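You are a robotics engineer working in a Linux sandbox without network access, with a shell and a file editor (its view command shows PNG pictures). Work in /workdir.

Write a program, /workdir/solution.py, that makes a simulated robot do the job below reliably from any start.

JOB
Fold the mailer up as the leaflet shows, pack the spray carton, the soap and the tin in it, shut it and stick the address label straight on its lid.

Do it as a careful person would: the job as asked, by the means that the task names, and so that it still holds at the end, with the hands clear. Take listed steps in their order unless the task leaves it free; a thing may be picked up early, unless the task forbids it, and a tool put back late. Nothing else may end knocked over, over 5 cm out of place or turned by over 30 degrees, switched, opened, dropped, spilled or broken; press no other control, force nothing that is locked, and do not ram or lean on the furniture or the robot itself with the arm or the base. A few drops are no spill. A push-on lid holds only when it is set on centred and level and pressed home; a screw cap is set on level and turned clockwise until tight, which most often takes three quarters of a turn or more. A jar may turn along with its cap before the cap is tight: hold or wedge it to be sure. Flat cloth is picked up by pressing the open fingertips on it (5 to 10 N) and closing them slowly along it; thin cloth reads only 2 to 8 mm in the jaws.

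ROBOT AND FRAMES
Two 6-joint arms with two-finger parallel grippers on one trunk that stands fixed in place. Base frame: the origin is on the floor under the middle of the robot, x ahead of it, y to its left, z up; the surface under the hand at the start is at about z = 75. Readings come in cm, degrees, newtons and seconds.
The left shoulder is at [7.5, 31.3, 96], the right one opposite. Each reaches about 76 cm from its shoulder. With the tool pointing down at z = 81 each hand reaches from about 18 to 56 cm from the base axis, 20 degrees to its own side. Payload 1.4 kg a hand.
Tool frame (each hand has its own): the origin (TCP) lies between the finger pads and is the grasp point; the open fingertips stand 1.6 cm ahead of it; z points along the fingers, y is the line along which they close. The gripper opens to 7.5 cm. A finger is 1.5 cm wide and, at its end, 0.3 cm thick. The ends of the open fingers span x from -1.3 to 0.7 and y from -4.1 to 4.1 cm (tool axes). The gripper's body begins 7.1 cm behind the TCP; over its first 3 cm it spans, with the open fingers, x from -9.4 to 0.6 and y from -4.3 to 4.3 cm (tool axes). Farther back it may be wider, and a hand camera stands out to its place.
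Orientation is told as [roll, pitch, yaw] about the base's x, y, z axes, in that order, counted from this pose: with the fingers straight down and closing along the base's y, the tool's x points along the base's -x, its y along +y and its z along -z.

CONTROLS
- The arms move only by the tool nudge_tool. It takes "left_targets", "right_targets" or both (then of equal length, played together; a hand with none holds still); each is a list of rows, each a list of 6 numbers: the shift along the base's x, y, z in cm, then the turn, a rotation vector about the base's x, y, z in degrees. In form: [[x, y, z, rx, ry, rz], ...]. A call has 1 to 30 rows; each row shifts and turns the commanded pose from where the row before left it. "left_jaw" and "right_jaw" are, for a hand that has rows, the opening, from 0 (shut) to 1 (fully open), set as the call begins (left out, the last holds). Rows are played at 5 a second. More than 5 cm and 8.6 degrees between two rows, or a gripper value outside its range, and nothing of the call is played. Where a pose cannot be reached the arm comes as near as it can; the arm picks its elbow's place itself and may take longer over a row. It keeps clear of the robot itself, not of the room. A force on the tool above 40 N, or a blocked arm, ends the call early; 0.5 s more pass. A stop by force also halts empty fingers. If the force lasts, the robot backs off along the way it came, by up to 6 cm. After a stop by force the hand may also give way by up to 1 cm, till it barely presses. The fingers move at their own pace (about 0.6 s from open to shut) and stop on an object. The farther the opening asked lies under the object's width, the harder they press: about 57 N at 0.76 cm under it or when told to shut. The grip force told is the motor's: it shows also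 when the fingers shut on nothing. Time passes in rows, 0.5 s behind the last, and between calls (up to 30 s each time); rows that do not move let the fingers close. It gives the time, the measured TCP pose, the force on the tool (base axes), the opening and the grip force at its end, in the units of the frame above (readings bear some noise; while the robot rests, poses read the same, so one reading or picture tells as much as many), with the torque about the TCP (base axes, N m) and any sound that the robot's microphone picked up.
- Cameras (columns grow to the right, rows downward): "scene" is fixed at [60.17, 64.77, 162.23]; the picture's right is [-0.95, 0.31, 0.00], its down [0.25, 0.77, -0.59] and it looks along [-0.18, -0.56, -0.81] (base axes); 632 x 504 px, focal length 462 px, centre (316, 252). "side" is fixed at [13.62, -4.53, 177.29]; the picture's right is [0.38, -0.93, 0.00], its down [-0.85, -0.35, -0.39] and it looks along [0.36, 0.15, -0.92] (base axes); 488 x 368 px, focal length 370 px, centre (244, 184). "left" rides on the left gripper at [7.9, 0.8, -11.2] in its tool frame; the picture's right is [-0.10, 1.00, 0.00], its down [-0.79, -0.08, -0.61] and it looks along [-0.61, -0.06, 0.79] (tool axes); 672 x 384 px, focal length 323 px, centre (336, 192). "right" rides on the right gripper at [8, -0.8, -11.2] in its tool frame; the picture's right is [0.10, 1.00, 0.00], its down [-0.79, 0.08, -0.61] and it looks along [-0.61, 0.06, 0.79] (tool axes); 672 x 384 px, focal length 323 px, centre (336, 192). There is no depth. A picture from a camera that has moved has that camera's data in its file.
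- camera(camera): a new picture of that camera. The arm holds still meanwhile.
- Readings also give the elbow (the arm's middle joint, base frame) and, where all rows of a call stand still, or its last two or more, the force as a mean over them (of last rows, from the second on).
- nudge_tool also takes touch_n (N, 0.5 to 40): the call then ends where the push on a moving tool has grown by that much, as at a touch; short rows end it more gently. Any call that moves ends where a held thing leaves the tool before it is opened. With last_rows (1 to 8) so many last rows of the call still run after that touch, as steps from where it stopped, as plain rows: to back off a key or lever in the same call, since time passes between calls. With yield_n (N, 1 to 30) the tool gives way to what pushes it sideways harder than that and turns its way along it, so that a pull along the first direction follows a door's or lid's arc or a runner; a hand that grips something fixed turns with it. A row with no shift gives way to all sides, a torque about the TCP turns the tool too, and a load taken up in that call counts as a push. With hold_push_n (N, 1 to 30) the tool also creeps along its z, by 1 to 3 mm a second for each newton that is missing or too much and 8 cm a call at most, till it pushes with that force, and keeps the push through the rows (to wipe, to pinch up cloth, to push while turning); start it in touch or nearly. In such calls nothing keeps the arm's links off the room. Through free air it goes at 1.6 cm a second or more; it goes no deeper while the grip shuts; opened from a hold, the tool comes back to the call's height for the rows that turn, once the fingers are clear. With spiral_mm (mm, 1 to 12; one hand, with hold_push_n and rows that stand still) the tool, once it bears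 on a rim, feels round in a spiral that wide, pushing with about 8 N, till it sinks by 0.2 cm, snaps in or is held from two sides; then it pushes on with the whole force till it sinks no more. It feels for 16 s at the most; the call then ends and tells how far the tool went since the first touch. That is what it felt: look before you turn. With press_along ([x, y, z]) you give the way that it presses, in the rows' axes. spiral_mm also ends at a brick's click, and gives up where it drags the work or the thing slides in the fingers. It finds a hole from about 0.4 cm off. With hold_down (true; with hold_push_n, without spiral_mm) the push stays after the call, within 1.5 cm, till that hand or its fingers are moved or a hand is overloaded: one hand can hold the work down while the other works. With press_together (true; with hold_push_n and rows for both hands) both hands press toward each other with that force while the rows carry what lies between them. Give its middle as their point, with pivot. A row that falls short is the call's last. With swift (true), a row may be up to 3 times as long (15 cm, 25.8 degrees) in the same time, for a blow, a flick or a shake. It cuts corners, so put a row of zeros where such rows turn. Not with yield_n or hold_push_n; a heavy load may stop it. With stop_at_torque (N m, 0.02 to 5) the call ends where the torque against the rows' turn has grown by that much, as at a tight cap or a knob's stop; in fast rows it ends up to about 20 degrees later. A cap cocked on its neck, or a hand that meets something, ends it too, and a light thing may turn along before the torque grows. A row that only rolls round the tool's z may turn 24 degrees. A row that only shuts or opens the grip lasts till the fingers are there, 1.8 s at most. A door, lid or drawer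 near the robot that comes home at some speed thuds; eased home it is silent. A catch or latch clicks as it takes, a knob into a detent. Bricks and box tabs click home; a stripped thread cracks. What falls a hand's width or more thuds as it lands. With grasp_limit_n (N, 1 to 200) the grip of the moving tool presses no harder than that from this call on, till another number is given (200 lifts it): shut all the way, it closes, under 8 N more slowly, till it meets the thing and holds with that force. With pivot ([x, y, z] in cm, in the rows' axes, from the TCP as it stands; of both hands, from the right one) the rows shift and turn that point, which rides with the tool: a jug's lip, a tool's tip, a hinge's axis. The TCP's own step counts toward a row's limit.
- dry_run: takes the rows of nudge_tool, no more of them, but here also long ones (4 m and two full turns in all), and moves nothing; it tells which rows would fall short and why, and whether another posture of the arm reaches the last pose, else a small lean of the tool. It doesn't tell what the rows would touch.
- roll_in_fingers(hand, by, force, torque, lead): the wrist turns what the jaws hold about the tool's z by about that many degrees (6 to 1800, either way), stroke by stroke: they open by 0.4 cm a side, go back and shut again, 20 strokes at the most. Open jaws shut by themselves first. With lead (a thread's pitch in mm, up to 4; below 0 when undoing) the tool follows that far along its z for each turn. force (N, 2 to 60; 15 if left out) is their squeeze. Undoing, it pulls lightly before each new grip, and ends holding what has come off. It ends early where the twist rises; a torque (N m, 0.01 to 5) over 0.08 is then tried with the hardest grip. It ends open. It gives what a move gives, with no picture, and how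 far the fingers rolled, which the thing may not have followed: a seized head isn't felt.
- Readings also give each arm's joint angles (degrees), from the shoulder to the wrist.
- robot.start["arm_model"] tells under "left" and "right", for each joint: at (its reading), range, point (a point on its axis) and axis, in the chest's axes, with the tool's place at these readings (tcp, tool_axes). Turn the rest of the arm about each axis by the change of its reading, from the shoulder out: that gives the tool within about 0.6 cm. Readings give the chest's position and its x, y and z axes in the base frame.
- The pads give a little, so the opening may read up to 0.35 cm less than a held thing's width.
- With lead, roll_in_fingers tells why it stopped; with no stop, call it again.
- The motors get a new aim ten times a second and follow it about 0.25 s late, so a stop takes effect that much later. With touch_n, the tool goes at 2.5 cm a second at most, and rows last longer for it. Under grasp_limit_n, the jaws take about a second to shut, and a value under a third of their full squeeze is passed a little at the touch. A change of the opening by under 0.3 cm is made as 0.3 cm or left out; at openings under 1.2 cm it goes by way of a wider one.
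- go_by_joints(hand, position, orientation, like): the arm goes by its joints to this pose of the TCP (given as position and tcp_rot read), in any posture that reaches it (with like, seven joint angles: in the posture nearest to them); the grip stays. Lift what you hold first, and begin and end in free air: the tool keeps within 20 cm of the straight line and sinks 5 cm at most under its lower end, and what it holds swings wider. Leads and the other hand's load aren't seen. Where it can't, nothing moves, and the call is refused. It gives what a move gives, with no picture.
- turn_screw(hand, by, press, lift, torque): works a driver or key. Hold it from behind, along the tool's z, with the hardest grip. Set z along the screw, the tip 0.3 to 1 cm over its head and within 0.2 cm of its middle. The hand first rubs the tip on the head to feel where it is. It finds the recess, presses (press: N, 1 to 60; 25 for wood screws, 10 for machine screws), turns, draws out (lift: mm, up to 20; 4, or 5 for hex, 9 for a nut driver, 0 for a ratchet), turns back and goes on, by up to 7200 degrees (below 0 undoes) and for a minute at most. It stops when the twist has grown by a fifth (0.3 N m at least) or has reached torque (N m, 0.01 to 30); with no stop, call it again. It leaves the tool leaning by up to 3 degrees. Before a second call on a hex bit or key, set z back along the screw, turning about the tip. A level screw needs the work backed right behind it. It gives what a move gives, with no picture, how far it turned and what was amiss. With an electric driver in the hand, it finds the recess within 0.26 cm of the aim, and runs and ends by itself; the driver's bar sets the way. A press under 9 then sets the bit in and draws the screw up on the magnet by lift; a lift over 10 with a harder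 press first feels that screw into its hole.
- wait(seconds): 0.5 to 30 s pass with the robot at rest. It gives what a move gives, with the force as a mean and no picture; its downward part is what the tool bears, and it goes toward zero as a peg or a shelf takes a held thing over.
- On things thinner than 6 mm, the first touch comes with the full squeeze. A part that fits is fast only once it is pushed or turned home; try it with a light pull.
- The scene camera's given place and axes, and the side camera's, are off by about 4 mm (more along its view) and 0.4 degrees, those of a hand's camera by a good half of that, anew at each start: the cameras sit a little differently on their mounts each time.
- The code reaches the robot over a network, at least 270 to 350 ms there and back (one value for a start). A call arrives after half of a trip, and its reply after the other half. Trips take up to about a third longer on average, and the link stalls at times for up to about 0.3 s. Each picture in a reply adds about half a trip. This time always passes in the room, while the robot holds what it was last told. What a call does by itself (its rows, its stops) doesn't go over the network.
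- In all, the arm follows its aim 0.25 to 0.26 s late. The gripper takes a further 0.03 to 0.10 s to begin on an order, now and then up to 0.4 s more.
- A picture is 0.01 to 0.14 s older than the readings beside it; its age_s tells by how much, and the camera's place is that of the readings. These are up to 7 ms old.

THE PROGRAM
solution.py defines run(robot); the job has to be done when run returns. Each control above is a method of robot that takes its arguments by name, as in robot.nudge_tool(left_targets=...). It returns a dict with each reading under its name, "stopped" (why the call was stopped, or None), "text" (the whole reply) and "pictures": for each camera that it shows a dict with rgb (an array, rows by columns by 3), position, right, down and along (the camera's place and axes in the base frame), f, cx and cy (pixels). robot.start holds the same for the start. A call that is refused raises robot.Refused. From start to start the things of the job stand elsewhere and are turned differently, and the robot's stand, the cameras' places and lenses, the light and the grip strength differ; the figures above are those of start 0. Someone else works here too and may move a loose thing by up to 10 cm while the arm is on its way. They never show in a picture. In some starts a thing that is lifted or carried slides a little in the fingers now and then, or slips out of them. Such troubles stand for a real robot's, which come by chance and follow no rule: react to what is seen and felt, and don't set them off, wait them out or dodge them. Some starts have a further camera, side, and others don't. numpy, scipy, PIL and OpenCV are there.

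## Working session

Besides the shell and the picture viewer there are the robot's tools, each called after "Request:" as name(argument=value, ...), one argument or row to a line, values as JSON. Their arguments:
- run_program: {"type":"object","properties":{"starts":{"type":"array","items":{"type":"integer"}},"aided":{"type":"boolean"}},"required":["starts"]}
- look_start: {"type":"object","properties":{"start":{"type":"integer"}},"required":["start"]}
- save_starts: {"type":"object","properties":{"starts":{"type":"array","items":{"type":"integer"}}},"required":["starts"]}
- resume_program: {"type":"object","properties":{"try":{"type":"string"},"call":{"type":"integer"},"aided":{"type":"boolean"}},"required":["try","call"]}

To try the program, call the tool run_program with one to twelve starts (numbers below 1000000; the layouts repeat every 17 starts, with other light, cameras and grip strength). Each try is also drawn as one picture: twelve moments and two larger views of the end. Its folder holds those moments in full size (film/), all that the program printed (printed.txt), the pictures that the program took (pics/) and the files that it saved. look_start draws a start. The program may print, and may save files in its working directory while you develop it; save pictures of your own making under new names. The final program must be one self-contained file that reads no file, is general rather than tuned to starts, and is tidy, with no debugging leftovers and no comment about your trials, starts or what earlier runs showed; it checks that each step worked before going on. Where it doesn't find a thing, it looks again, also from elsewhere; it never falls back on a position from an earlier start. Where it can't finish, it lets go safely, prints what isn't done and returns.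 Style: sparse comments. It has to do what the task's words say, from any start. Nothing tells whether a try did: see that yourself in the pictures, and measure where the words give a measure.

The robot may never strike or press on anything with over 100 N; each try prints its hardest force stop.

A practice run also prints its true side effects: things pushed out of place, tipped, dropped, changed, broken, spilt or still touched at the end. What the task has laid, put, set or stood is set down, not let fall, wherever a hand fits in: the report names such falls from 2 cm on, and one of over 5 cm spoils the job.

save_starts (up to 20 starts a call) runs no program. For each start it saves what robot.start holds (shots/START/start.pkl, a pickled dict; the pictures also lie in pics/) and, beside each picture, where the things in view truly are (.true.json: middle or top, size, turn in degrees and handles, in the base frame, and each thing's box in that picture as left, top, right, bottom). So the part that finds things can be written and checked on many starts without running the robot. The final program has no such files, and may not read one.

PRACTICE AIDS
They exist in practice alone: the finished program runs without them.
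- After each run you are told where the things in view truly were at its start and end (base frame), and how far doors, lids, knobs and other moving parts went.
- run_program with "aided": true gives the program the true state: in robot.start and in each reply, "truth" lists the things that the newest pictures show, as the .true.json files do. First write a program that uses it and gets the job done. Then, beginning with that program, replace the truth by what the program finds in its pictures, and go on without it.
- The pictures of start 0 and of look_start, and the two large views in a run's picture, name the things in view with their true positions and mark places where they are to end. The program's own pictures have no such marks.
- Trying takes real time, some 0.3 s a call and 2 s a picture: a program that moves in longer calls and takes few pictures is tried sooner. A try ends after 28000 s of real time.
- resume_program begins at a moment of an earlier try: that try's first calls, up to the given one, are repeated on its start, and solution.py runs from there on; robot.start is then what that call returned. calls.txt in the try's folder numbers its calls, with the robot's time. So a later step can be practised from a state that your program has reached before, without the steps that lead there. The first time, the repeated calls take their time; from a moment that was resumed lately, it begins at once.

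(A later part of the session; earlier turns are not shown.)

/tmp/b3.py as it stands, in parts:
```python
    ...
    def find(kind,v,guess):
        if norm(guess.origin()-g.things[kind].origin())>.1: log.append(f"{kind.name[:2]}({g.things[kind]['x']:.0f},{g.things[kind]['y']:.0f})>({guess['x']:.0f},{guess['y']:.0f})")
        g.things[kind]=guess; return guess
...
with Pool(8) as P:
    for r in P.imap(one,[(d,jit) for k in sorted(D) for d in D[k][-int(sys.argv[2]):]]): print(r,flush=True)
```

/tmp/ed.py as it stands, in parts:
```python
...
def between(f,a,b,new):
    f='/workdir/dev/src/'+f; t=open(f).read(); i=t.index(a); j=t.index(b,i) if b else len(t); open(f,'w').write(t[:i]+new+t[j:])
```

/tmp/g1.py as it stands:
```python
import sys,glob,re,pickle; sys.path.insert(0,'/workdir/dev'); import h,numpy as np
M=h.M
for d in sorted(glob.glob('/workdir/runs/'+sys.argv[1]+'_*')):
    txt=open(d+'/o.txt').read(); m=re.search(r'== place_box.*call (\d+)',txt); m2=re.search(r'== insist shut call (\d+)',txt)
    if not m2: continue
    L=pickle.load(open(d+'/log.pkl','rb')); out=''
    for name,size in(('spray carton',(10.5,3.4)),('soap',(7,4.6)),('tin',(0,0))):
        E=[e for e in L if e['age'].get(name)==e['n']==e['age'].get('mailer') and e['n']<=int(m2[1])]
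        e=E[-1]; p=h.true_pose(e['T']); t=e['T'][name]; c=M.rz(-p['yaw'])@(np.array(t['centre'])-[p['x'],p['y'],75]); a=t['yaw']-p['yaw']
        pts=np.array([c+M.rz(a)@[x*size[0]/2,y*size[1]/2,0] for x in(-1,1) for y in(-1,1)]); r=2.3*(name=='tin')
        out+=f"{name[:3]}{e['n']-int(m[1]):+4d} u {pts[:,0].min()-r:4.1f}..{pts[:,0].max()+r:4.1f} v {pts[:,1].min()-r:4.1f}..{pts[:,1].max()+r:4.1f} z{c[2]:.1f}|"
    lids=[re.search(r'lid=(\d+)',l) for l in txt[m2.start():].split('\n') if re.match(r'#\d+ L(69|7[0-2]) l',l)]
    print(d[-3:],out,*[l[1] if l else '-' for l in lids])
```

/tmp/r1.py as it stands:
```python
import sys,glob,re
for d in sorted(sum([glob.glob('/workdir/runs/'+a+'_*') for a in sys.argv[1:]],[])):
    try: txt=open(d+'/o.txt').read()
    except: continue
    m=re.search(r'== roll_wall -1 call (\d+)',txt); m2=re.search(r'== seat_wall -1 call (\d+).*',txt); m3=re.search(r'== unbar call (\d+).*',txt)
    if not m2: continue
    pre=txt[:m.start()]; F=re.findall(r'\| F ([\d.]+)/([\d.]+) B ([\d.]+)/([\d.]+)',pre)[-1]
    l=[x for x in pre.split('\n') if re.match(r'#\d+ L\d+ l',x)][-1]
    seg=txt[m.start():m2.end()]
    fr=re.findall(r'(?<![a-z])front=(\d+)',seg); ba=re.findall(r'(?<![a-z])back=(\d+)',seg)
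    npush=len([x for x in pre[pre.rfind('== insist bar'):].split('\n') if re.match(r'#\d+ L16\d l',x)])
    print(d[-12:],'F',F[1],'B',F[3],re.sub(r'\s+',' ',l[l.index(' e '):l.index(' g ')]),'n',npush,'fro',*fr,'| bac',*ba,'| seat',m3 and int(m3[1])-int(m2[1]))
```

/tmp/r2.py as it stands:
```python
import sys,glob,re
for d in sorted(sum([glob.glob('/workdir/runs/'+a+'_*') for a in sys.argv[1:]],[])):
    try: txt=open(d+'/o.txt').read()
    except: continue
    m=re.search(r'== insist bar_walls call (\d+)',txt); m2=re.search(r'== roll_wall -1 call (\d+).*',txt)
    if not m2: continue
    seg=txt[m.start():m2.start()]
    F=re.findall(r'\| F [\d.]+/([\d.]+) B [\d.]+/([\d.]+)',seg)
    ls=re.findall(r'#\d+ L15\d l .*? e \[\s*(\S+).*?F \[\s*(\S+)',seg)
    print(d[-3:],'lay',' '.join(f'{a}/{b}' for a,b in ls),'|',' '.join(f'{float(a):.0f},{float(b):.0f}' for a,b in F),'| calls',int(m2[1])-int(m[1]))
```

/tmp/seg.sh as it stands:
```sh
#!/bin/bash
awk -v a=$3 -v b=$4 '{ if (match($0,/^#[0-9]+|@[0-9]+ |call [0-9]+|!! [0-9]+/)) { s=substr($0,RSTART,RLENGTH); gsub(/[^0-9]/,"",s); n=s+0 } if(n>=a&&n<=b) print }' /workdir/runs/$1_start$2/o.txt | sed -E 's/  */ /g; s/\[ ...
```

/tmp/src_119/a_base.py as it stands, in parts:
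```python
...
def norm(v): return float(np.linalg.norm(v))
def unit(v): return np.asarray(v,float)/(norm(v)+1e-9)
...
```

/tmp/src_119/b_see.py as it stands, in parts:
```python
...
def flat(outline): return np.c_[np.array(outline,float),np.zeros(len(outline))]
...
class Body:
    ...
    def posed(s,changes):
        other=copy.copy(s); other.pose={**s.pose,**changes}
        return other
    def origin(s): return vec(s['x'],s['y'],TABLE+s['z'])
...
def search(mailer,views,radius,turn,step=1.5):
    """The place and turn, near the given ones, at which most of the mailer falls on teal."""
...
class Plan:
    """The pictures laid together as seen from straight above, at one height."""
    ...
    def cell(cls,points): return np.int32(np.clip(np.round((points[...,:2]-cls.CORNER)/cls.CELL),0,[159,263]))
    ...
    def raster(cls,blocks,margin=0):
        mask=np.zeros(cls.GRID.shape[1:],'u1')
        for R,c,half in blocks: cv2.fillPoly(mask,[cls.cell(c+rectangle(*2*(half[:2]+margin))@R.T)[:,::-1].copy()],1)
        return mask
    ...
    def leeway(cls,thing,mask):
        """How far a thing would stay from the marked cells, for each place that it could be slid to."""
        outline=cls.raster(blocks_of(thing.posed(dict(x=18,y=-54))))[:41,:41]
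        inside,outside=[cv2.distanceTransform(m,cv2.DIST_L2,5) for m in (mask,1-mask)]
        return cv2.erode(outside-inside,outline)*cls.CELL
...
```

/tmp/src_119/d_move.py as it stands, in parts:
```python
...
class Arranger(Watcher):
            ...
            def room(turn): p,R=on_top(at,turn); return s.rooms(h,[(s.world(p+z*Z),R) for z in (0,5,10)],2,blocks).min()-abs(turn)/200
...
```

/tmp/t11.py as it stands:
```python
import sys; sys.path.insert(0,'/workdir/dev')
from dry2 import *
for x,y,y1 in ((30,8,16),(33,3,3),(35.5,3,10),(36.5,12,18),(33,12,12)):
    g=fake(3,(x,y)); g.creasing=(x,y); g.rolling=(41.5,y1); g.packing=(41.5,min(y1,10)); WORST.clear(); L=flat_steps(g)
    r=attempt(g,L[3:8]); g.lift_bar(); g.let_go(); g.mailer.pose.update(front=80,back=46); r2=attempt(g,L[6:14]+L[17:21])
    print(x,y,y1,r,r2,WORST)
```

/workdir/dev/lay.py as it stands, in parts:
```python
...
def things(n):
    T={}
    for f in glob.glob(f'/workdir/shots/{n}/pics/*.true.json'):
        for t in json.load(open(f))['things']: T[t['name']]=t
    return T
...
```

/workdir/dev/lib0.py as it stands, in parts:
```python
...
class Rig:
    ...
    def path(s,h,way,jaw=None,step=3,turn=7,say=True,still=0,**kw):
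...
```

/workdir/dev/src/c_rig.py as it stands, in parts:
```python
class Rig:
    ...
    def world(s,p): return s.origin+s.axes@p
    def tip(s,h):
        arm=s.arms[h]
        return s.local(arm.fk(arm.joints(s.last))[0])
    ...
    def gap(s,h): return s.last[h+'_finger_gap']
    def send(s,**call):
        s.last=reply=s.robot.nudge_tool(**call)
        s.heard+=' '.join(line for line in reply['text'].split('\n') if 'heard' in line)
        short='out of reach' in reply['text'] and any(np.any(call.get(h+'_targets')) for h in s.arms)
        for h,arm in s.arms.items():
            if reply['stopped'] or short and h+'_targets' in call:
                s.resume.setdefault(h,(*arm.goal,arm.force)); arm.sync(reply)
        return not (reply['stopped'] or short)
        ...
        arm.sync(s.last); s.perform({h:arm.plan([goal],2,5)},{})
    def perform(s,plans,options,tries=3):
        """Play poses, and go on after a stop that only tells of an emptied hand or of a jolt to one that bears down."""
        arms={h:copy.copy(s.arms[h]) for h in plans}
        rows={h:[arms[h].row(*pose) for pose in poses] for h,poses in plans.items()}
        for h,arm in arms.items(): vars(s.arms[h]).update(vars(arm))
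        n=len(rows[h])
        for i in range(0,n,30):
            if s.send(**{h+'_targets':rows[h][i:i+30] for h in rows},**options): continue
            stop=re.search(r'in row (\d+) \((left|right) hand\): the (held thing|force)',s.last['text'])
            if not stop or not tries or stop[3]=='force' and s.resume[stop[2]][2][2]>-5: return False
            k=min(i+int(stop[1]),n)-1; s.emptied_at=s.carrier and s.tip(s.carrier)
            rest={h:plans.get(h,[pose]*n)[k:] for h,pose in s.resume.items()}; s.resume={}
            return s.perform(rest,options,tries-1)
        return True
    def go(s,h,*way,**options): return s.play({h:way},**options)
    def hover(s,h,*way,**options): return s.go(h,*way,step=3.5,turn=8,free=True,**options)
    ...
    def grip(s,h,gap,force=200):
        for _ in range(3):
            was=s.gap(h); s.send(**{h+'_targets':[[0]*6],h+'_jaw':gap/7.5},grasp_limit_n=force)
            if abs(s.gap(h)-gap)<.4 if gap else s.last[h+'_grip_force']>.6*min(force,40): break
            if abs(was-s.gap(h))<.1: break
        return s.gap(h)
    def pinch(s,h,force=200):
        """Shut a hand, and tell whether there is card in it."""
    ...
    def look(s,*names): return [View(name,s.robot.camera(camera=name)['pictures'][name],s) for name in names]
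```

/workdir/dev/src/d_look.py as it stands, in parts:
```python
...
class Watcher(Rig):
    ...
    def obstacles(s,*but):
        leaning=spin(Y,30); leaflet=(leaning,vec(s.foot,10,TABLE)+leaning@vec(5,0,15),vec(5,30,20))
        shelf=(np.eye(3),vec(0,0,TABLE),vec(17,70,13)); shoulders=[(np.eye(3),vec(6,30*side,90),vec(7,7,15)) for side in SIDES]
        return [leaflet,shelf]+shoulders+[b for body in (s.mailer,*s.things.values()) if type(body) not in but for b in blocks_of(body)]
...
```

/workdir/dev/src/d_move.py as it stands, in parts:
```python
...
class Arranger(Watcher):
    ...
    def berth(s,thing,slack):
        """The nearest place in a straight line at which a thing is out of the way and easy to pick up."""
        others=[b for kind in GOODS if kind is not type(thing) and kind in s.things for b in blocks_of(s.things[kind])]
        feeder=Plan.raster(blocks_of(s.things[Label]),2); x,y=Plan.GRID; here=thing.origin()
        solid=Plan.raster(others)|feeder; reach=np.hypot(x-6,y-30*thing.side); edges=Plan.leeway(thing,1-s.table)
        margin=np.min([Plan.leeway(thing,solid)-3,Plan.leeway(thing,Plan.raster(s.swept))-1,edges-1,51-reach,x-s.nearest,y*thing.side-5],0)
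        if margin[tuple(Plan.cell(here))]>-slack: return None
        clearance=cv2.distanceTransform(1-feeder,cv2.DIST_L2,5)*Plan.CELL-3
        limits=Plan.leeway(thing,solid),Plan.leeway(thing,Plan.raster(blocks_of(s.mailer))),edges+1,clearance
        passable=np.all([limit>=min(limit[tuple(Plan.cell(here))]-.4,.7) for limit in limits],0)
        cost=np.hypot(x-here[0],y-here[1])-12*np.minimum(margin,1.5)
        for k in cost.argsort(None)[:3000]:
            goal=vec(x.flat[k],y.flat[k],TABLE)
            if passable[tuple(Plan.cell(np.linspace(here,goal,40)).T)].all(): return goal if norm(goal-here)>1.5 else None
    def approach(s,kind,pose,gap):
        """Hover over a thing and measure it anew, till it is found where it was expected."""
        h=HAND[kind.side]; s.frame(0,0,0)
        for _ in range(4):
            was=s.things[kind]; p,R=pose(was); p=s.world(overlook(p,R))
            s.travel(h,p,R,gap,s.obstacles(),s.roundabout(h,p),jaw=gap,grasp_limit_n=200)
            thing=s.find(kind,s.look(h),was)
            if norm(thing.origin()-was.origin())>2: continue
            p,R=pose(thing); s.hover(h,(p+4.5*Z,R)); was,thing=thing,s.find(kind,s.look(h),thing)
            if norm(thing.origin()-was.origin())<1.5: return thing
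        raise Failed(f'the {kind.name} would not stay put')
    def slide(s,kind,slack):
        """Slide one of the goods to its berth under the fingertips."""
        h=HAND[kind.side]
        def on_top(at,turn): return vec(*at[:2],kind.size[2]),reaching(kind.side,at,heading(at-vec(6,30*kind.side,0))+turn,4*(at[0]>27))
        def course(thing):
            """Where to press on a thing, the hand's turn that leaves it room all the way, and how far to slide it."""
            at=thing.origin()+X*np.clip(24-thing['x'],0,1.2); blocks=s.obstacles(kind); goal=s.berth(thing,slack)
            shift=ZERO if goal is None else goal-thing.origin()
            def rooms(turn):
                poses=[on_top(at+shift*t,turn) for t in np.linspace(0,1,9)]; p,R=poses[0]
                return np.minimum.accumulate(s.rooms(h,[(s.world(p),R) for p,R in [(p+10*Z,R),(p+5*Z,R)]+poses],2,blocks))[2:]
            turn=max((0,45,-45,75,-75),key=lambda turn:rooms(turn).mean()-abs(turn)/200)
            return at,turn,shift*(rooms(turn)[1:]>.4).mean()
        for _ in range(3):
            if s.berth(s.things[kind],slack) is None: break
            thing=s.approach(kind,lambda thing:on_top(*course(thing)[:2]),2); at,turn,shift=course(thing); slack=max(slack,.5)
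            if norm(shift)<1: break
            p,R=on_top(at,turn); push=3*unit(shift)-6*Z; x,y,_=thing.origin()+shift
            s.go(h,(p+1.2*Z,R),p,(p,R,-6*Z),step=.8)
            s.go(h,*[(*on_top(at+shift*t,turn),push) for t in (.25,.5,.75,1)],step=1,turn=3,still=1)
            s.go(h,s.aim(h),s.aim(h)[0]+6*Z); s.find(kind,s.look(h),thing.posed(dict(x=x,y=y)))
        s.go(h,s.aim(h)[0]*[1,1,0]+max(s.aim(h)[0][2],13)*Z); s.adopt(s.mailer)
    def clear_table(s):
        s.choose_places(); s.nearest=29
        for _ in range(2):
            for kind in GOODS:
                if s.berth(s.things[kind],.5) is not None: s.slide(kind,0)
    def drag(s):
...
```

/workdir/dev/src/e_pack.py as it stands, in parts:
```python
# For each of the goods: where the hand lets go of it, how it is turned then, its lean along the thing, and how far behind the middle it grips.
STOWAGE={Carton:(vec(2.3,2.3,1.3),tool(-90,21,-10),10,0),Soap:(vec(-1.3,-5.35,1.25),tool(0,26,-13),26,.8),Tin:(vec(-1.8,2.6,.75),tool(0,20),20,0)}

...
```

```bash
cd /workdir; for r in 120_start192 119_start175 112_start107 120_start198; do echo $r; grep -E '^  @[0-9]+ soap|== (drag|pack soap)' runs/$r/o.txt | sed -E 's/  */ /g; s/err.*//' | tr '\n' ' '; echo; done
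```

```text
120_start192
 @19 soap [ 27.1 -19.3 93.3]   @30 soap [ 27. -19.3 93.3]   @32 soap [ 26.9 -19.4 93.2]   @36 soap [ 27.3 -15.5 100.1]  == drag call 46 t 79 | @28.8,15.5,-24 == pack soap call 358 t 664 | @41.9,9.3,0  @360 soap [ 27.4 -16.7 86.1]   @362 soap [ 27.6 -16.8 85.5]   @366 soap [ 32.6 -11.8 88.2]   @369 soap [ 32.7 -11.7 88.1]   @371 soap [ 32.8 -11.7 87.6]  
119_start175
 @19 soap [ 26.7 -19.3 93.2]  == drag call 37 t 61 | @28.8,15.5,-24 == pack soap call 346 t 616 | back=89 @42.1,9.7,0  @349 soap [ 26.6 -19.5 93.5]   @351 soap [ 26.7 -19.6 93.2]  
112_start107
 @20 soap [ 26.8 -19.3 93.1]   @40 soap [ 26.9 -19.6 93.7]   @42 soap [ 26.9 -19.5 93.5]   @46 soap [ 27.1 -15.9 99.8]  == drag call 47 t 73 | @28.8,15.5,-24 == pack soap call 403 t 700 | @42.4,9.4,-1  @406 soap [ 27.6 -17. 86.6]   @408 soap [ 27.6 -17. 86.4]   @417 soap [ 27.1 -16.9 89. ]   @420 soap [ 27.5 -17.3 89.6]   @422 soap [ 27.5 -17.4 89.4]  
120_start198
 @20 soap [ 23.3 -20.8 9.2]   @31 soap [ 23.2 -21. 9. ]   @33 soap [ 23.3 -21. 9. ]   @37 soap [ 27.9 -22.2 2.7]  == drag call 47 t 81 | @29.4,13.2,-23 == pack soap call 380 t 663 | back=89 @41.3,10.3,-1  @382 soap [ 27.9 -22.2 1.9]   @384 soap [ 27.9 -22.2 2.3]   @388 soap [ 33.9 -16.2 8. ]   @391 soap [ 34. -16.1 7.6]   @393 soap [ 33.9 -16. 8.1]  
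```

```bash
cd /workdir; cat > /tmp/e3.py <<'E'
import sys; sys.path.insert(0,'/tmp'); from ed import *
sub('d_move.py','"""The nearest place in a straight line at which a thing is out of the way and easy to pick up."""','"""Shifts that lead a thing to the nearest place where it is out of the way and easy to pick up; none if it lies well."""')
sub('d_move.py',">-slack: return None",">-slack: return []")
sub('d_move.py',"edges+1,clearance\n","edges+1,clearance,x-23\n")
between('d_move.py',"        for k in cost.argsort","    def approach",'''        t=np.linspace(0,1,41)[:,None]
        for k in cost.argsort(None)[:3000]:
            shift=vec(x.flat[k],y.flat[k],TABLE)-here
            for bow in (0,.1,-.1,.2,-.2):
                way=shift*t+bow*np.cross(Z,shift)*np.sin(np.pi*t)
                if passable[tuple(Plan.cell(here+way).T)].all(): return list(way[5::5]) if norm(shift)>1.5 else []
        return []
''')
between('d_move.py',"        def course(thing):","        s.go(h,s.aim(h)[0]*[1,1,0]+max",'''        def course(thing):
            """Where to press on a thing, the hand's turn that leaves it most room, and the shifts for which there is room."""
            at=thing.origin()+X*np.clip(24-thing['x'],0,1.2); blocks=s.obstacles(kind); shifts=s.berth(thing,slack)
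            def rooms(turn):
                p,R=on_top(at,turn); poses=[(p+z*Z,R) for z in (10,5,0)]+[on_top(at+shift,turn) for shift in shifts]
                return np.minimum.accumulate(s.rooms(h,[(s.world(p),R) for p,R in poses],2,blocks))[2:]
            turn=max((0,45,-45,75,-75),key=lambda turn:rooms(turn).mean()-abs(turn)/200)
            return at,turn,shifts[:sum(rooms(turn)[1:]>.4)]
        for _ in range(3):
            if not s.berth(s.things[kind],slack): break
            thing=s.approach(kind,lambda thing:on_top(*course(thing)[:2]),2); at,turn,shifts=course(thing); slack=max(slack,.5)
            if not shifts: break
            p,R=on_top(at,turn); x,y,_=thing.origin()+shifts[-1]
            s.go(h,(p+1.2*Z,R),p,(p,R,-6*Z),step=.8)
            s.go(h,*[(*on_top(at+shift,turn),3*unit(shift-before)-6*Z) for before,shift in zip([ZERO]+shifts,shifts)],step=1,turn=3,still=1)
            s.go(h,s.aim(h),s.aim(h)[0]+6*Z); s.find(kind,s.look(h),thing.posed(dict(x=x,y=y)))
''')
sub('d_move.py',"if s.berth(s.things[kind],.5) is not None: s.slide(kind,0)","if s.berth(s.things[kind],.5): s.slide(kind,0)")
E
python3 /tmp/e3.py; sed -i 's/for k in sorted(D) for d/for k in (map(int,sys.argv[3:]) if sys.argv[3:] else sorted(D)) for d/; s/Pool(8)/Pool(2)/' /tmp/b3.py; time python3 /tmp/b3.py 0 2 5 6 7 10 11 3
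```

```text
5:175 ok sp(38,47)>(31,49) so(27,-19)>(27,-16) ti(48,31)>(54,34) | sp(31,49)>(34,49) so(27,-16)>(33,-12)  ['soap']
5:192 ok sp(39,47)>(31,49) so(27,-19)>(30,-42) ti(49,31)>(54,34) | sp(31,49)>(34,49) so(30,-42)>(34,-42)  
6:176 ok sp(53,29)>(56,36) so(32,-28)>(30,-35) ti(49,40)>(52,47) | so(30,-35)>(34,-40)  
6:193 ok sp(53,30)>(56,36) so(32,-28)>(30,-35) ti(49,41)>(52,47) | so(30,-35)>(34,-40)  
7:177 ok sp(45,42)>(52,44) so(35,-20)>(30,-22) ti(59,29)>(57,30) | so(30,-22)>(34,-13)  
7:194 ok sp(46,42)>(52,44) so(35,-21)>(31,-23) ti(60,29)>(57,30) | so(31,-23)>(34,-13)  
10:180 ok sp(53,32)>(55,40) so(22,-29)>(30,-43) ti(27,32)>(30,44) | so(30,-43)>(34,-45) ti(30,44)>(34,44)  
10:197 ok sp(53,32)>(56,32) so(22,-29)>(30,-44) ti(27,32)>(30,44) | so(30,-44)>(34,-46) ti(30,44)>(34,44)  
11:181 ok sp(47,42)>(54,44) so(23,-21)>(30,-46) ti(49,27)>(56,34) | so(30,-46)>(34,-46)  
11:198 ok sp(48,42)>(54,44) so(23,-21)>(31,-46) ti(49,27)>(56,34) | so(31,-46)>(34,-46)  
3:122 ok so(31,-19)>(30,-24) ti(30,31)>(30,40) | so(30,-24)>(34,-24) ti(30,40)>(34,40)  
3:156 ok so(31,-19)>(30,-24) ti(29,32)>(30,40) | so(30,-24)>(34,-24) ti(30,40)>(34,40)  
real	2m1.553s
user	3m54.281s
sys	0m0.773s
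```

```bash
cd /workdir; cat > /tmp/e4.py <<'E'
import sys; sys.path.insert(0,'/tmp'); from ed import *
sub('d_move.py',"clearance,x-23\n","clearance,x-22.3\n")
sub('d_move.py',"edges=Plan.leeway(thing,1-s.table)\n        margin=np.min([Plan.leeway(thing,solid)-3,Plan.leeway(thing,Plan.raster(s.swept))-1,edges-1,","\n        apart,aside,edges=[Plan.leeway(thing,mask) for mask in (solid,Plan.raster(s.swept),1-s.table)]\n        margin=np.min([apart-3,aside-1,edges-1,")
sub('d_move.py',"thing.side); \n","thing.side)\n")
sub('d_move.py',"limits=Plan.leeway(thing,solid),","limits=apart,")
sub('d_move.py',"-12*np.minimum(margin,1.5)\n","-12*np.minimum(margin,1.5)-24*np.minimum(aside,0)\n")
sub('d_move.py',"(0,.1,-.1,.2,-.2)","(0,.1,-.1,.17,-.17,.25,-.25)")
E
python3 /tmp/e4.py; sed -n '/def berth/,/def approach/p' dev/src/d_move.py; time python3 /tmp/b3.py 0 4 5; time python3 /tmp/b3.py 1 1
```

```text
    def berth(s,thing,slack):
        """Shifts that lead a thing to the nearest place where it is out of the way and easy to pick up; none if it lies well."""
        others=[b for kind in GOODS if kind is not type(thing) and kind in s.things for b in blocks_of(s.things[kind])]
        feeder=Plan.raster(blocks_of(s.things[Label]),2); x,y=Plan.GRID; here=thing.origin()
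        solid=Plan.raster(others)|feeder; reach=np.hypot(x-6,y-30*thing.side)
        apart,aside,edges=[Plan.leeway(thing,mask) for mask in (solid,Plan.raster(s.swept),1-s.table)]
        margin=np.min([apart-3,aside-1,edges-1,51-reach,x-s.nearest,y*thing.side-5],0)
        if margin[tuple(Plan.cell(here))]>-slack: return []
        clearance=cv2.distanceTransform(1-feeder,cv2.DIST_L2,5)*Plan.CELL-3
        limits=apart,Plan.leeway(thing,Plan.raster(blocks_of(s.mailer))),edges+1,clearance,x-22.3
        passable=np.all([limit>=min(limit[tuple(Plan.cell(here))]-.4,.7) for limit in limits],0)
        cost=np.hypot(x-here[0],y-here[1])-12*np.minimum(margin,1.5)-24*np.minimum(aside,0)
        t=np.linspace(0,1,41)[:,None]
        for k in cost.argsort(None)[:3000]:
            shift=vec(x.flat[k],y.flat[k],TABLE)-here
            for bow in (0,.1,-.1,.17,-.17,.25,-.25):
                way=shift*t+bow*np.cross(Z,shift)*np.sin(np.pi*t)
                if passable[tuple(Plan.cell(here+way).T)].all(): return list(way[5::5]) if norm(shift)>1.5 else []
        return []
    def approach(s,kind,pose,gap):
5:90 ok sp(39,47)>(31,49) so(27,-19)>(30,-42) ti(49,31)>(54,34) | sp(31,49)>(34,49) so(30,-42)>(34,-42)  
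5:107 ok sp(39,47)>(31,49) so(27,-19)>(30,-42) ti(48,31)>(54,34) | sp(31,49)>(34,49) so(30,-42)>(34,-43)  
5:175 ok sp(38,47)>(31,49) ti(48,31)>(54,34) | sp(31,49)>(34,49) so(27,-19)>(33,-12)  
5:192 ok sp(39,47)>(31,49) so(27,-19)>(30,-42) ti(49,31)>(54,34) | sp(31,49)>(34,49) so(30,-42)>(34,-42) {'slide:75': 0.5} 
0:153 ok so(36,-24)>(34,-30) ti(58,30)>(56,30) |  
1:205 ok sp(47,30)>(54,34) so(36,-27)>(36,-30) ti(69,35)>(58,25) ti(58,25)>(42,36) |  
2:155 ok so(39,-25)>(38,-30) ti(66,32)>(56,30) |  
3:156 ok so(27,-21)>(30,-24) ti(28,37)>(30,40) | so(30,-24)>(34,-24) ti(30,40)>(34,40)  
4:191 ok sp(50,48)>(52,50) ti(61,26)>(55,34) |  
5:192 ok sp(39,47)>(30,49) so(31,-14)>(54,-16) ti(49,37)>(54,36) | sp(30,49)>(34,49)  
6:193 ok sp(53,29)>(55,36) | so(29,-31)>(34,-40)  
7:194 ok sp(43,44)>(52,44) so(37,-22)>(32,-22) ti(66,32)>(56,32) |  
8:161 ok sp(53,22)>(56,31) |  
9:196 ok sp(60,35)>(55,36) ti(35,41)>(31,44) | ti(31,44)>(34,44)  
10:197 ok sp(58,36)>(55,37) so(25,-28)>(30,-44) ti(28,34)>(30,44) | so(30,-44)>(34,-46) ti(30,44)>(34,44)  
11:198 ok so(30,-23)>(30,-48) ti(55,31)>(55,34) | so(30,-48)>(34,-48)  
12:199 ok sp(39,28)>(52,42) so(50,-17)>(52,-16) ti(34,40)>(30,41) | ti(30,41)>(34,41)  
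13:200 ok sp(50,30)>(50,35) so(68,-25)>(56,-23) ti(66,16)>(56,27) |  
14:184 ok sp(46,35)>(48,36) |  
15:202 ok ti(63,20)>(55,28) |  
16:203 ok ti(50,37)>(52,41) | sp(31,54)>(34,54)  
real	0m49.509s
user	1m31.542s
sys	0m0.275s

real	2m22.559s
user	4m37.708s
sys	0m0.684s
```

```bash
cd /workdir; sed -i 's/rooms(turn)\[1:\]>.4/rooms(turn)[1:]>.7/' dev/src/d_move.py; /tmp/seg.sh 120 196 126 136; echo; /tmp/seg.sh 120 199 305 314; echo; /tmp/seg.sh 120 203 294 304; python3 /tmp/r1.py 120;  python3 /tmp/r2.py 120; python3 /tmp/g1.py 120
```

```text
#126 L34 r [8.5 -12.1 0.3] e [-0.2 0.3 0.3] F [-5 -9 1] g 5.0 | 
#127 L35 r [8.5 -12.1 1.1] e [-0.1 0.4 0.4] F [-2 -7 -2] g 5.0 | rbear=8
#128 L54 r [8.5 -11.1 3.5] e [-0.2 0 -0.3] F [-4 -11 1] g 5.0 | rbear=29
#129 L55 r [8.5 -13 1.9] e [0.4 -0.1 0.2] F [5 3 -2] g 4.96 | rbear=10
#130 L57 r [8.5 -13.2 1.3] e [0.3 -0.6 0.4] F [3 0 6] g 4.96 | 
 !! 131 ['stopped in row 5 (right hand): the force on the tool passed its limit at 40 N (the readings are from after the stop); the commanded pose is now the measured one']
#131 L58 r [8.6 -12.3 1.6] e [0 0 0] F [0 0 0] g 4.96 | 
#132 L60 r [8.5 -3.3 1.5] e [-0.2 -0.3 0] F [-2 -4 15] g 4.94 | rbear=172
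#133 L61 r [8.5 -8.7 8.9] e [0.1 -0.2 -0.2] F [-2 0 -2] g 4.96 | rbear=97
#134 L62 l [3.9 7.7 7.6] e [-0.2 0.6 -0.5] F [3 -1 -1] g 0.0 | @=(34.1, 12.0, 2, 0)
#135 L93 l [-5.1 22.2 18] e [-0.7 0.5 -0] F [-1 1 -2] g 0.0 | 
#135 L93 r [-6.9 -21.7 18] e [-0.1 -0.4 0.3] F [2 1 0] g 4.96 | 

#305 L208 r [3 -8.2 3.6] e [-1.5 0.3 -0.1] F [0 1 0] g 3.65 | @=(40.4, 16.1, 0, 0) rfear=93 rinn=48
#306 L209 r [3 -9.5 3.2] e [-0.8 0.8 0.2] F [0 4 0] g 2.24 | @=(40.5, 16.1, 0, 0) lbear=93 rbear=90 rfear=90 rinn=64 rout=89
#307 grip r 2.24 6.6 
== seat_wall -1 call 307 t 511 | lbear=93 rfear=90 rinn=64 rout=89 @40.5,16.1,0
#308 L214 r [3 -9.5 3.2] e [-0.8 0.8 0.2] F [-1 4 0] g 2.24 | 
 !! 309 ['stopped in row 1 (left hand): the force on the tool passed its limit at 40 N (the readings are from after the stop); the commanded pose is now the measured one']
#309 grip r 0.86 53.6 @=(40.6, 16.2, 1, 0) back=84 front=86 lbear=94 lfear=104 lid=0 rinn=110 rout=90
#310 L216 r [3 -9.5 3.2] e [-0.5 0.3 0.3] F [-2 1 4] g 0.93 | @=(40.6, 16.1, 1, 0) back=82 front=88 lbear=93 lfear=103 rinn=108
 !! 311 ['heard: click, click']
#311 L217 r [3 -9.5 2] e [-0.5 0 -0.3] F [-1 2 19] g 0.97 | back=83 lfear=104 rinn=100
#312 grip r 1.25 0.1 rinn=95
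#313 L219 r [3 -9.5 2] e [-0.5 0.4 -0.3] F [-2 -2 22] g 1.27 | @=(40.6, 16.2, 1, 0) back=84 rinn=93
#314 L221 r [3 -9.5 2.2] e [-0.3 1 -0.1] F [0 1 3] g 2.34 | rinn=91

#294 L207 l [-0.5 7.7 4.2] e [0.2 -0.4 0] F [-2 2 3] g 4.55 | lbear=95 lfear=97 linn=49 lout=89 ltop=81
#295 L208 l [3 8.2 3.6] e [-0.7 -0.6 -0.5] F [0 0 3] g 3.88 | @=(41.7, 9.2, 0, 0) lbear=90 lfear=90 linn=48 ltop=98
#296 L209 l [3 9.5 3.2] e [-0.2 -1.2 -0.1] F [-1 -3 3] g 2.27 | lbear=89 linn=64
#297 grip l 2.27 7.1 
== seat_wall 1 call 297 t 530 | lbear=89 lfear=90 linn=64 lout=89 ltop=98 @41.7,9.2,0
#298 L214 l [3 9.5 3.2] e [-0.2 -1.1 -0.1] F [-3 -3 4] g 2.27 | 
#299 grip l 1.71 49.9 @=(41.8, 9.2, -1, 0) lfear=89 linn=86 ltop=82
 !! 300 ["left hand out of reach, approached as far as the arm can: row 1 (row 1: the arm can't take that pose from this posture; short by 0.0 cm and 3.0 degrees)"]
#300 grip l 2.38 0.1 lbear=90 lfear=90 linn=109 lout=90 ltop=70
#301 L215 l [3 9.5 2.8] e [0.2 0.1 0.1] F [0 -1 3] g 2.38 | 
#302 grip l 0.91 53.7 @=(41.8, 9.3, 0, 0) linn=110
#303 L216 l [3 9.5 3.2] e [-0.3 0.3 -0.3] F [-1 -5 -3] g 0.98 | @=(41.5, 9.7, 0, 1) rtop=90
 !! 304 ['heard: click, click']
#304 L217 l [3 9.5 2] e [-0.2 0.5 -0.3] F [-1 -3 19] g 1.01 | @=(41.5, 9.8, 0, 0) linn=93 ltop=88
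120_start191 F 88.0 B 87.7  e [-0.4 0. 0.4] F [-2 2 22] n 8 fro 88 89 | bac 88 87 88 87 | seat 8
120_start192 F 84.5 B 90.0  e [-0.9 0.1 0.2] F [-2 1 24] n 2 fro 84 85 | bac 90 | seat 8
120_start193 F 87.5 B 89.7  e [-0.1 -0.3 0.4] F [-1 -2 22] n 1 fro 88 88 89 | bac 90 89 88 88 | seat 8
120_start194 F 87.0 B 87.8  e [ 0.2 -0. 0.1] F [ 1 0 21] n 2 fro 87 88 | bac 88 87 | seat 11
120_start196 F 85.8 B 88.2  e [-0.8 -0. 0.3] F [-2 0 23] n 2 fro 86 | bac 88 | seat 8
120_start197 F 89.5 B 85.4  e [ 0.4 -0. 0. ] F [ 4 1 21] n 9 fro 90 | bac 85 86 | seat 8
120_start198 F 86.4 B 88.0  e [-0.3 -0. 0.2] F [-3 0 22] n 2 fro 86 87 88 88 | bac 88 87 | seat 11
120_start199 F 86.3 B 89.4  e [-0.3 -0. -0. ] F [ 1 1 20] n 1 fro 86 87 | bac 89 | seat 8
120_start200 F 86.4 B 85.2  e [0. 0.1 0. ] F [ 4 -1 22] n 15 fro 86 87 | bac 85 | seat 8
120_start202 F 86.4 B 86.0  e [0.3 0.1 0. ] F [ 5 -2 20] n 13 fro 86 87 | bac 86 85 86 | seat 8
120_start203 F 88.5 B 85.8  e [-0. -0. 0.3] F [-2 -1 22] n 2 fro 88 89 | bac 86 | seat 8
120_start205 F 88.3 B 84.4  e [ 0.5 0.3 -0.3] F [ 6 -2 18] n 11 fro 88 89 | bac 84 | seat 8
191 lay -0./0 -0./-3 -0.2/-3 -0.5/-5 -0.6/-8 -0.7/-6 | 86,90 88,88 | calls 54
192 lay 0.3/0 0.1/0 -0.3/-1 -0.6/-6 -0.8/-9 -0.7/-9 -0.8/-8 | 86,91 84,90 | calls 49
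193 lay 0.1/1 0./-1 0.2/0 -0./-3 -0.1/-2 | 88,90 | calls 46
194 lay 0.2/1 0./0 0.2/0 0.3/0 0.2/-1 0.1/0 | 89,91 87,88 | calls 48
196 lay 0./1 -0./1 -0.3/-3 -0.5/-5 -0.8/-8 -0.8/-7 -0.8/-5 | 88,90 86,88 | calls 53
197 lay -0.1/-2 0.2/0 0.3/-1 0.3/1 0.3/-1 | 92,86 92,83 90,85 | calls 62
198 lay 0.2/0 -0.1/-1 0./-1 -0.2/-3 -0.3/-6 -0.4/-4 | 88,91 86,88 | calls 52
199 lay -0./-2 0.2/1 -0.2/0 -0.2/-3 -0.3/-4 -0.4/-4 | 86,89 | calls 47
200 lay -0.2/-1 -0.1/-1 0.4/-2 0.5/0 0.4/-2 | 92,88 92,82 86,85 | calls 63
202 lay 0./0 -0.2/-1 0.5/-1 0.7/2 0.6/1 | 92,88 92,82 86,86 | calls 61
203 lay 0.1/0 0.1/-2 0.2/-1 0./-3 -0.2/-5 -0.2/-5 -0.2/-4 | 90,90 88,86 | calls 49
205 lay -0.1/-1 -0.1/-3 0.6/0 0.8/-1 0.7/1 | 92,86 92,82 88,84 | calls 64
191 spr +82 u  1.1.. 4.5 v -2.5.. 8.0 z1.2|soa +82 u -3.8.. 3.2 v -8.1..-3.5 z1.1|tin +82 u -3.9.. 0.7 v  0.6.. 5.2 z1.1| 84 91 - -
192 spr +82 u  0.5.. 4.1 v -2.8.. 7.8 z1.2|soa +82 u -3.7.. 3.5 v -8.1..-3.3 z1.1|tin +82 u -4.3.. 0.3 v  0.7.. 5.3 z1.1| 84 91 - -
193 spr +91 u  0.7.. 4.1 v -2.4.. 8.1 z1.2|soa +91 u -4.1.. 2.9 v -8.1..-3.5 z1.1|tin +91 u -4.2.. 0.4 v  0.7.. 5.3 z1.1| 85 91 - -
194 spr +82 u  0.6.. 4.1 v -2.8.. 7.7 z1.2|soa +82 u -4.9.. 2.1 v -8.1..-3.4 z1.1|tin +82 u -3.9.. 0.7 v  0.7.. 5.3 z1.1| 83 92 - -
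196 spr +91 u  0.4.. 3.8 v -3.2.. 7.3 z1.2|soa +91 u -4.1.. 2.9 v -8.2..-3.4 z1.1|tin +91 u -4.2.. 0.4 v  0.6.. 5.2 z1.1| 84 91 - -
197 spr +91 u  0.9.. 4.4 v -2.2.. 8.3 z1.2|soa +91 u -3.6.. 3.4 v -8.2..-3.4 z1.1|tin +91 u -3.6.. 1.0 v  0.6.. 5.2 z1.1| 85 91 92 -
198 spr +91 u  0.7.. 4.1 v -2.8.. 7.8 z1.2|soa +91 u -3.4.. 3.6 v -8.0..-3.2 z1.1|tin +91 u -3.9.. 0.7 v  0.6.. 5.2 z1.1| 83 91 - -
199 spr +91 u  0.6.. 4.1 v -2.5.. 8.0 z1.2|soa +91 u -3.7.. 3.3 v -8.1..-3.5 z1.1|tin +91 u -4.0.. 0.6 v  0.7.. 5.3 z1.1| 82 91 - 92
200 spr +82 u  0.9.. 4.4 v -2.7.. 7.8 z1.2|soa +82 u -3.7.. 3.5 v -8.2..-3.2 z1.1|tin +82 u -3.8.. 0.8 v  0.5.. 5.1 z1.1| 84 92 - -
202 spr +82 u  0.5.. 4.1 v -3.0.. 7.5 z1.2|soa +82 u -4.1.. 2.9 v -8.0..-3.4 z1.1|tin +82 u -4.1.. 0.5 v  0.3.. 4.9 z1.1| 83 91 - -
203 spr +82 u  0.9.. 4.3 v -2.8.. 7.8 z1.2|soa +82 u -3.9.. 3.1 v -8.0..-3.4 z1.1|tin +82 u -3.9.. 0.7 v  0.8.. 5.4 z1.1| 84 91 - -
205 spr +91 u  0.4.. 4.0 v -3.0.. 7.6 z1.2|soa +91 u -3.7.. 3.3 v -8.2..-3.4 z1.1|tin +91 u -4.1.. 0.5 v  0.5.. 5.1 z1.1| 83 92 - -
```

```bash
cd /workdir; cat > /tmp/e5.py <<'E'
import sys; sys.path.insert(0,'/tmp'); from ed import *
between('c_rig.py',"    def perform(s,","    def go(s,",'''    def perform(s,plans,options,tries=2):
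        """Play poses. After a jolt, or when a hand has been emptied, take up the rest of them."""
        arms={h:copy.copy(s.arms[h]) for h in plans}
        rows={h:[arms[h].row(*pose) for pose in poses] for h,poses in plans.items()}
        for h,arm in arms.items(): vars(s.arms[h]).update(vars(arm))
        n=len(rows[h])
        for i in range(0,n,30):
            if s.send(**{h+'_targets':rows[h][i:i+30] for h in rows},**options): continue
            stop=re.search(r'stopped in row (\\d+).*: the (held thing|force)',s.last['text'])
            if not stop or tries<1 or 'touch_n' in options: return False
            k=min(i+int(stop[1]),n)-1; jolted=stop[2]=='force'
            if s.carrier and not jolted: s.emptied_at=s.tip(s.carrier)
            rest={h:plans.get(h,[pose]*n)[k:] for h,pose in s.resume.items()}; s.resume={}
            return s.perform(rest,options,tries-1-jolted)
        return True
''')
between('c_rig.py',"            was=s.gap(h); s.send(","        return s.gap(h)",'''            was=s.gap(h)
            if not s.send(**{h+'_targets':[[0]*6],h+'_jaw':gap/7.5},grasp_limit_n=force): s.go(h,s.tip(h),still=1); continue
            if abs(s.gap(h)-gap)<.4 if gap else s.last[h+'_grip_force']>.6*min(force,40): break
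            if abs(was-s.gap(h))<.1: break
''')
sub('e_pack.py',"vec(-1.3,-5.35,1.25)","vec(-1.1,-5.35,1.25)")
E
python3 /tmp/e5.py; grep -h "stopped in row" runs/1[01]*/o.txt | sed -E 's/[0-9]+/N/g' | cut -c1-150 | sort | uniq -c; sed -n '/def grip/,/def pinch/p' dev/src/c_rig.py
```

```text
      2    !! N ['heard: click, click', 'stopped in row N (left hand): the force on the tool passed its limit at N N (the readings are from after the stop); t
      1    !! N ['heard: click, click', 'stopped in row N (right hand): the force on the tool passed its limit at N N (the readings are from after the stop); 
      3    !! N ['stopped in row N (left hand): the force on the tool passed its limit at N N (the readings are from after the stop); the commanded pose is no
      4    !! N ['stopped in row N (left hand): the held thing left the tool; the commanded pose is now the measured one']
      3    !! N ['stopped in row N (right hand): the force on the tool passed its limit at N N (the readings are from after the stop); the commanded pose is n
     11    !! N ['stopped in row N (right hand): the held thing left the tool; the commanded pose is now the measured one']
      1    !! N ['the right forearm leant on something, up to N N', 'stopped in row N (right hand): the arm was blocked (hand on something outside); the comma
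      1    !! N ['the right forearm leant on something, up to N N', 'stopped in row N (right hand): the arm was blocked; the commanded pose is now the measure
    def grip(s,h,gap,force=200):
        for _ in range(3):
            was=s.gap(h)
            if not s.send(**{h+'_targets':[[0]*6],h+'_jaw':gap/7.5},grasp_limit_n=force): s.go(h,s.tip(h),still=1); continue
            if abs(s.gap(h)-gap)<.4 if gap else s.last[h+'_grip_force']>.6*min(force,40): break
            if abs(was-s.gap(h))<.1: break
        return s.gap(h)
    def pinch(s,h,force=200):
```

```bash
cd /workdir; cat > /tmp/e6.py <<'E'
import sys; sys.path.insert(0,'/tmp'); from ed import *
sub('c_rig.py',"""            rest={h:plans.get(h,[pose]*n)[k:] for h,pose in s.resume.items()}; s.resume={}
            return s.perform(rest,options,tries-1-jolted)
        return True
""","""            return s.take_up({h:poses[k:] for h,poses in plans.items()},n-k,options,tries-1-jolted)
        return True
    def take_up(s,plans,n,options,tries=0):
        \"\"\"Go on after a stop, at which the robot drops the commands of both hands.\"\"\"
        plans={h:plans.get(h,[pose]*n) for h,pose in s.resume.items()}; s.resume={}
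        return s.perform(plans,options,tries)
""")
sub('c_rig.py',"s.go(h,s.tip(h),still=1); continue","s.take_up({},2,{}); continue")
E
python3 /tmp/e6.py; python3 /tmp/t11.py 2>&1 | tail -5; python3 /tmp/t8b.py 0 11 2>&1 | tail
```

```text
30 8 16 insist[<bound method Folder.fold_front of <main.Job object at 0x7f2374cfc830>>] insist:107 fold_front did not work in three tries insist[<bound method Folder.fold_front of <main.Job object at 0x7f2374cfc830>>] insist:107 fold_front did not work in three tries {}
33 3 3 insist[<bound method Folder.fold_front of <main.Job object at 0x7f2374f1e210>>] insist:107 fold_front did not work in three tries insist[<bound method Folder.fold_front of <main.Job object at 0x7f2374f1e210>>] insist:107 fold_front did not work in three tries {}
35.5 3 10 insist[<bound method Folder.fold_front of <main.Job object at 0x7f2374f1ed50>>] insist:107 fold_front did not work in three tries insist[<bound method Folder.fold_front of <main.Job object at 0x7f2374f1ed50>>] insist:107 fold_front did not work in three tries {}
36.5 12 18 insist[<bound method Folder.fold_front of <main.Job object at 0x7f2374f1f4d0>>] insist:107 fold_front did not work in three tries insist[<bound method Folder.fold_front of <main.Job object at 0x7f2374f1f4d0>>] insist:107 fold_front did not work in three tries {}
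33 12 12 insist[<bound method Folder.fold_front of <main.Job object at 0x7f2374f1f390>>] insist:107 fold_front did not work in three tries insist[<bound method Folder.fold_front of <main.Job object at 0x7f2374f1f390>>] insist:107 fold_front did not work in three tries {}
0 ok {'stickstick_label:611': 0.0, 'stickstick_label:631': 0.0, 'stickstick_label:641': 0.0} {} 20
11 ok {'take_travel:1343': 0.7, 'take_peel:311': 0.0, 'stickstick_label:611': 0.6, 'stickstick_label:631': 0.0, 'stickstick_label:641': 0.1} {} 29
```

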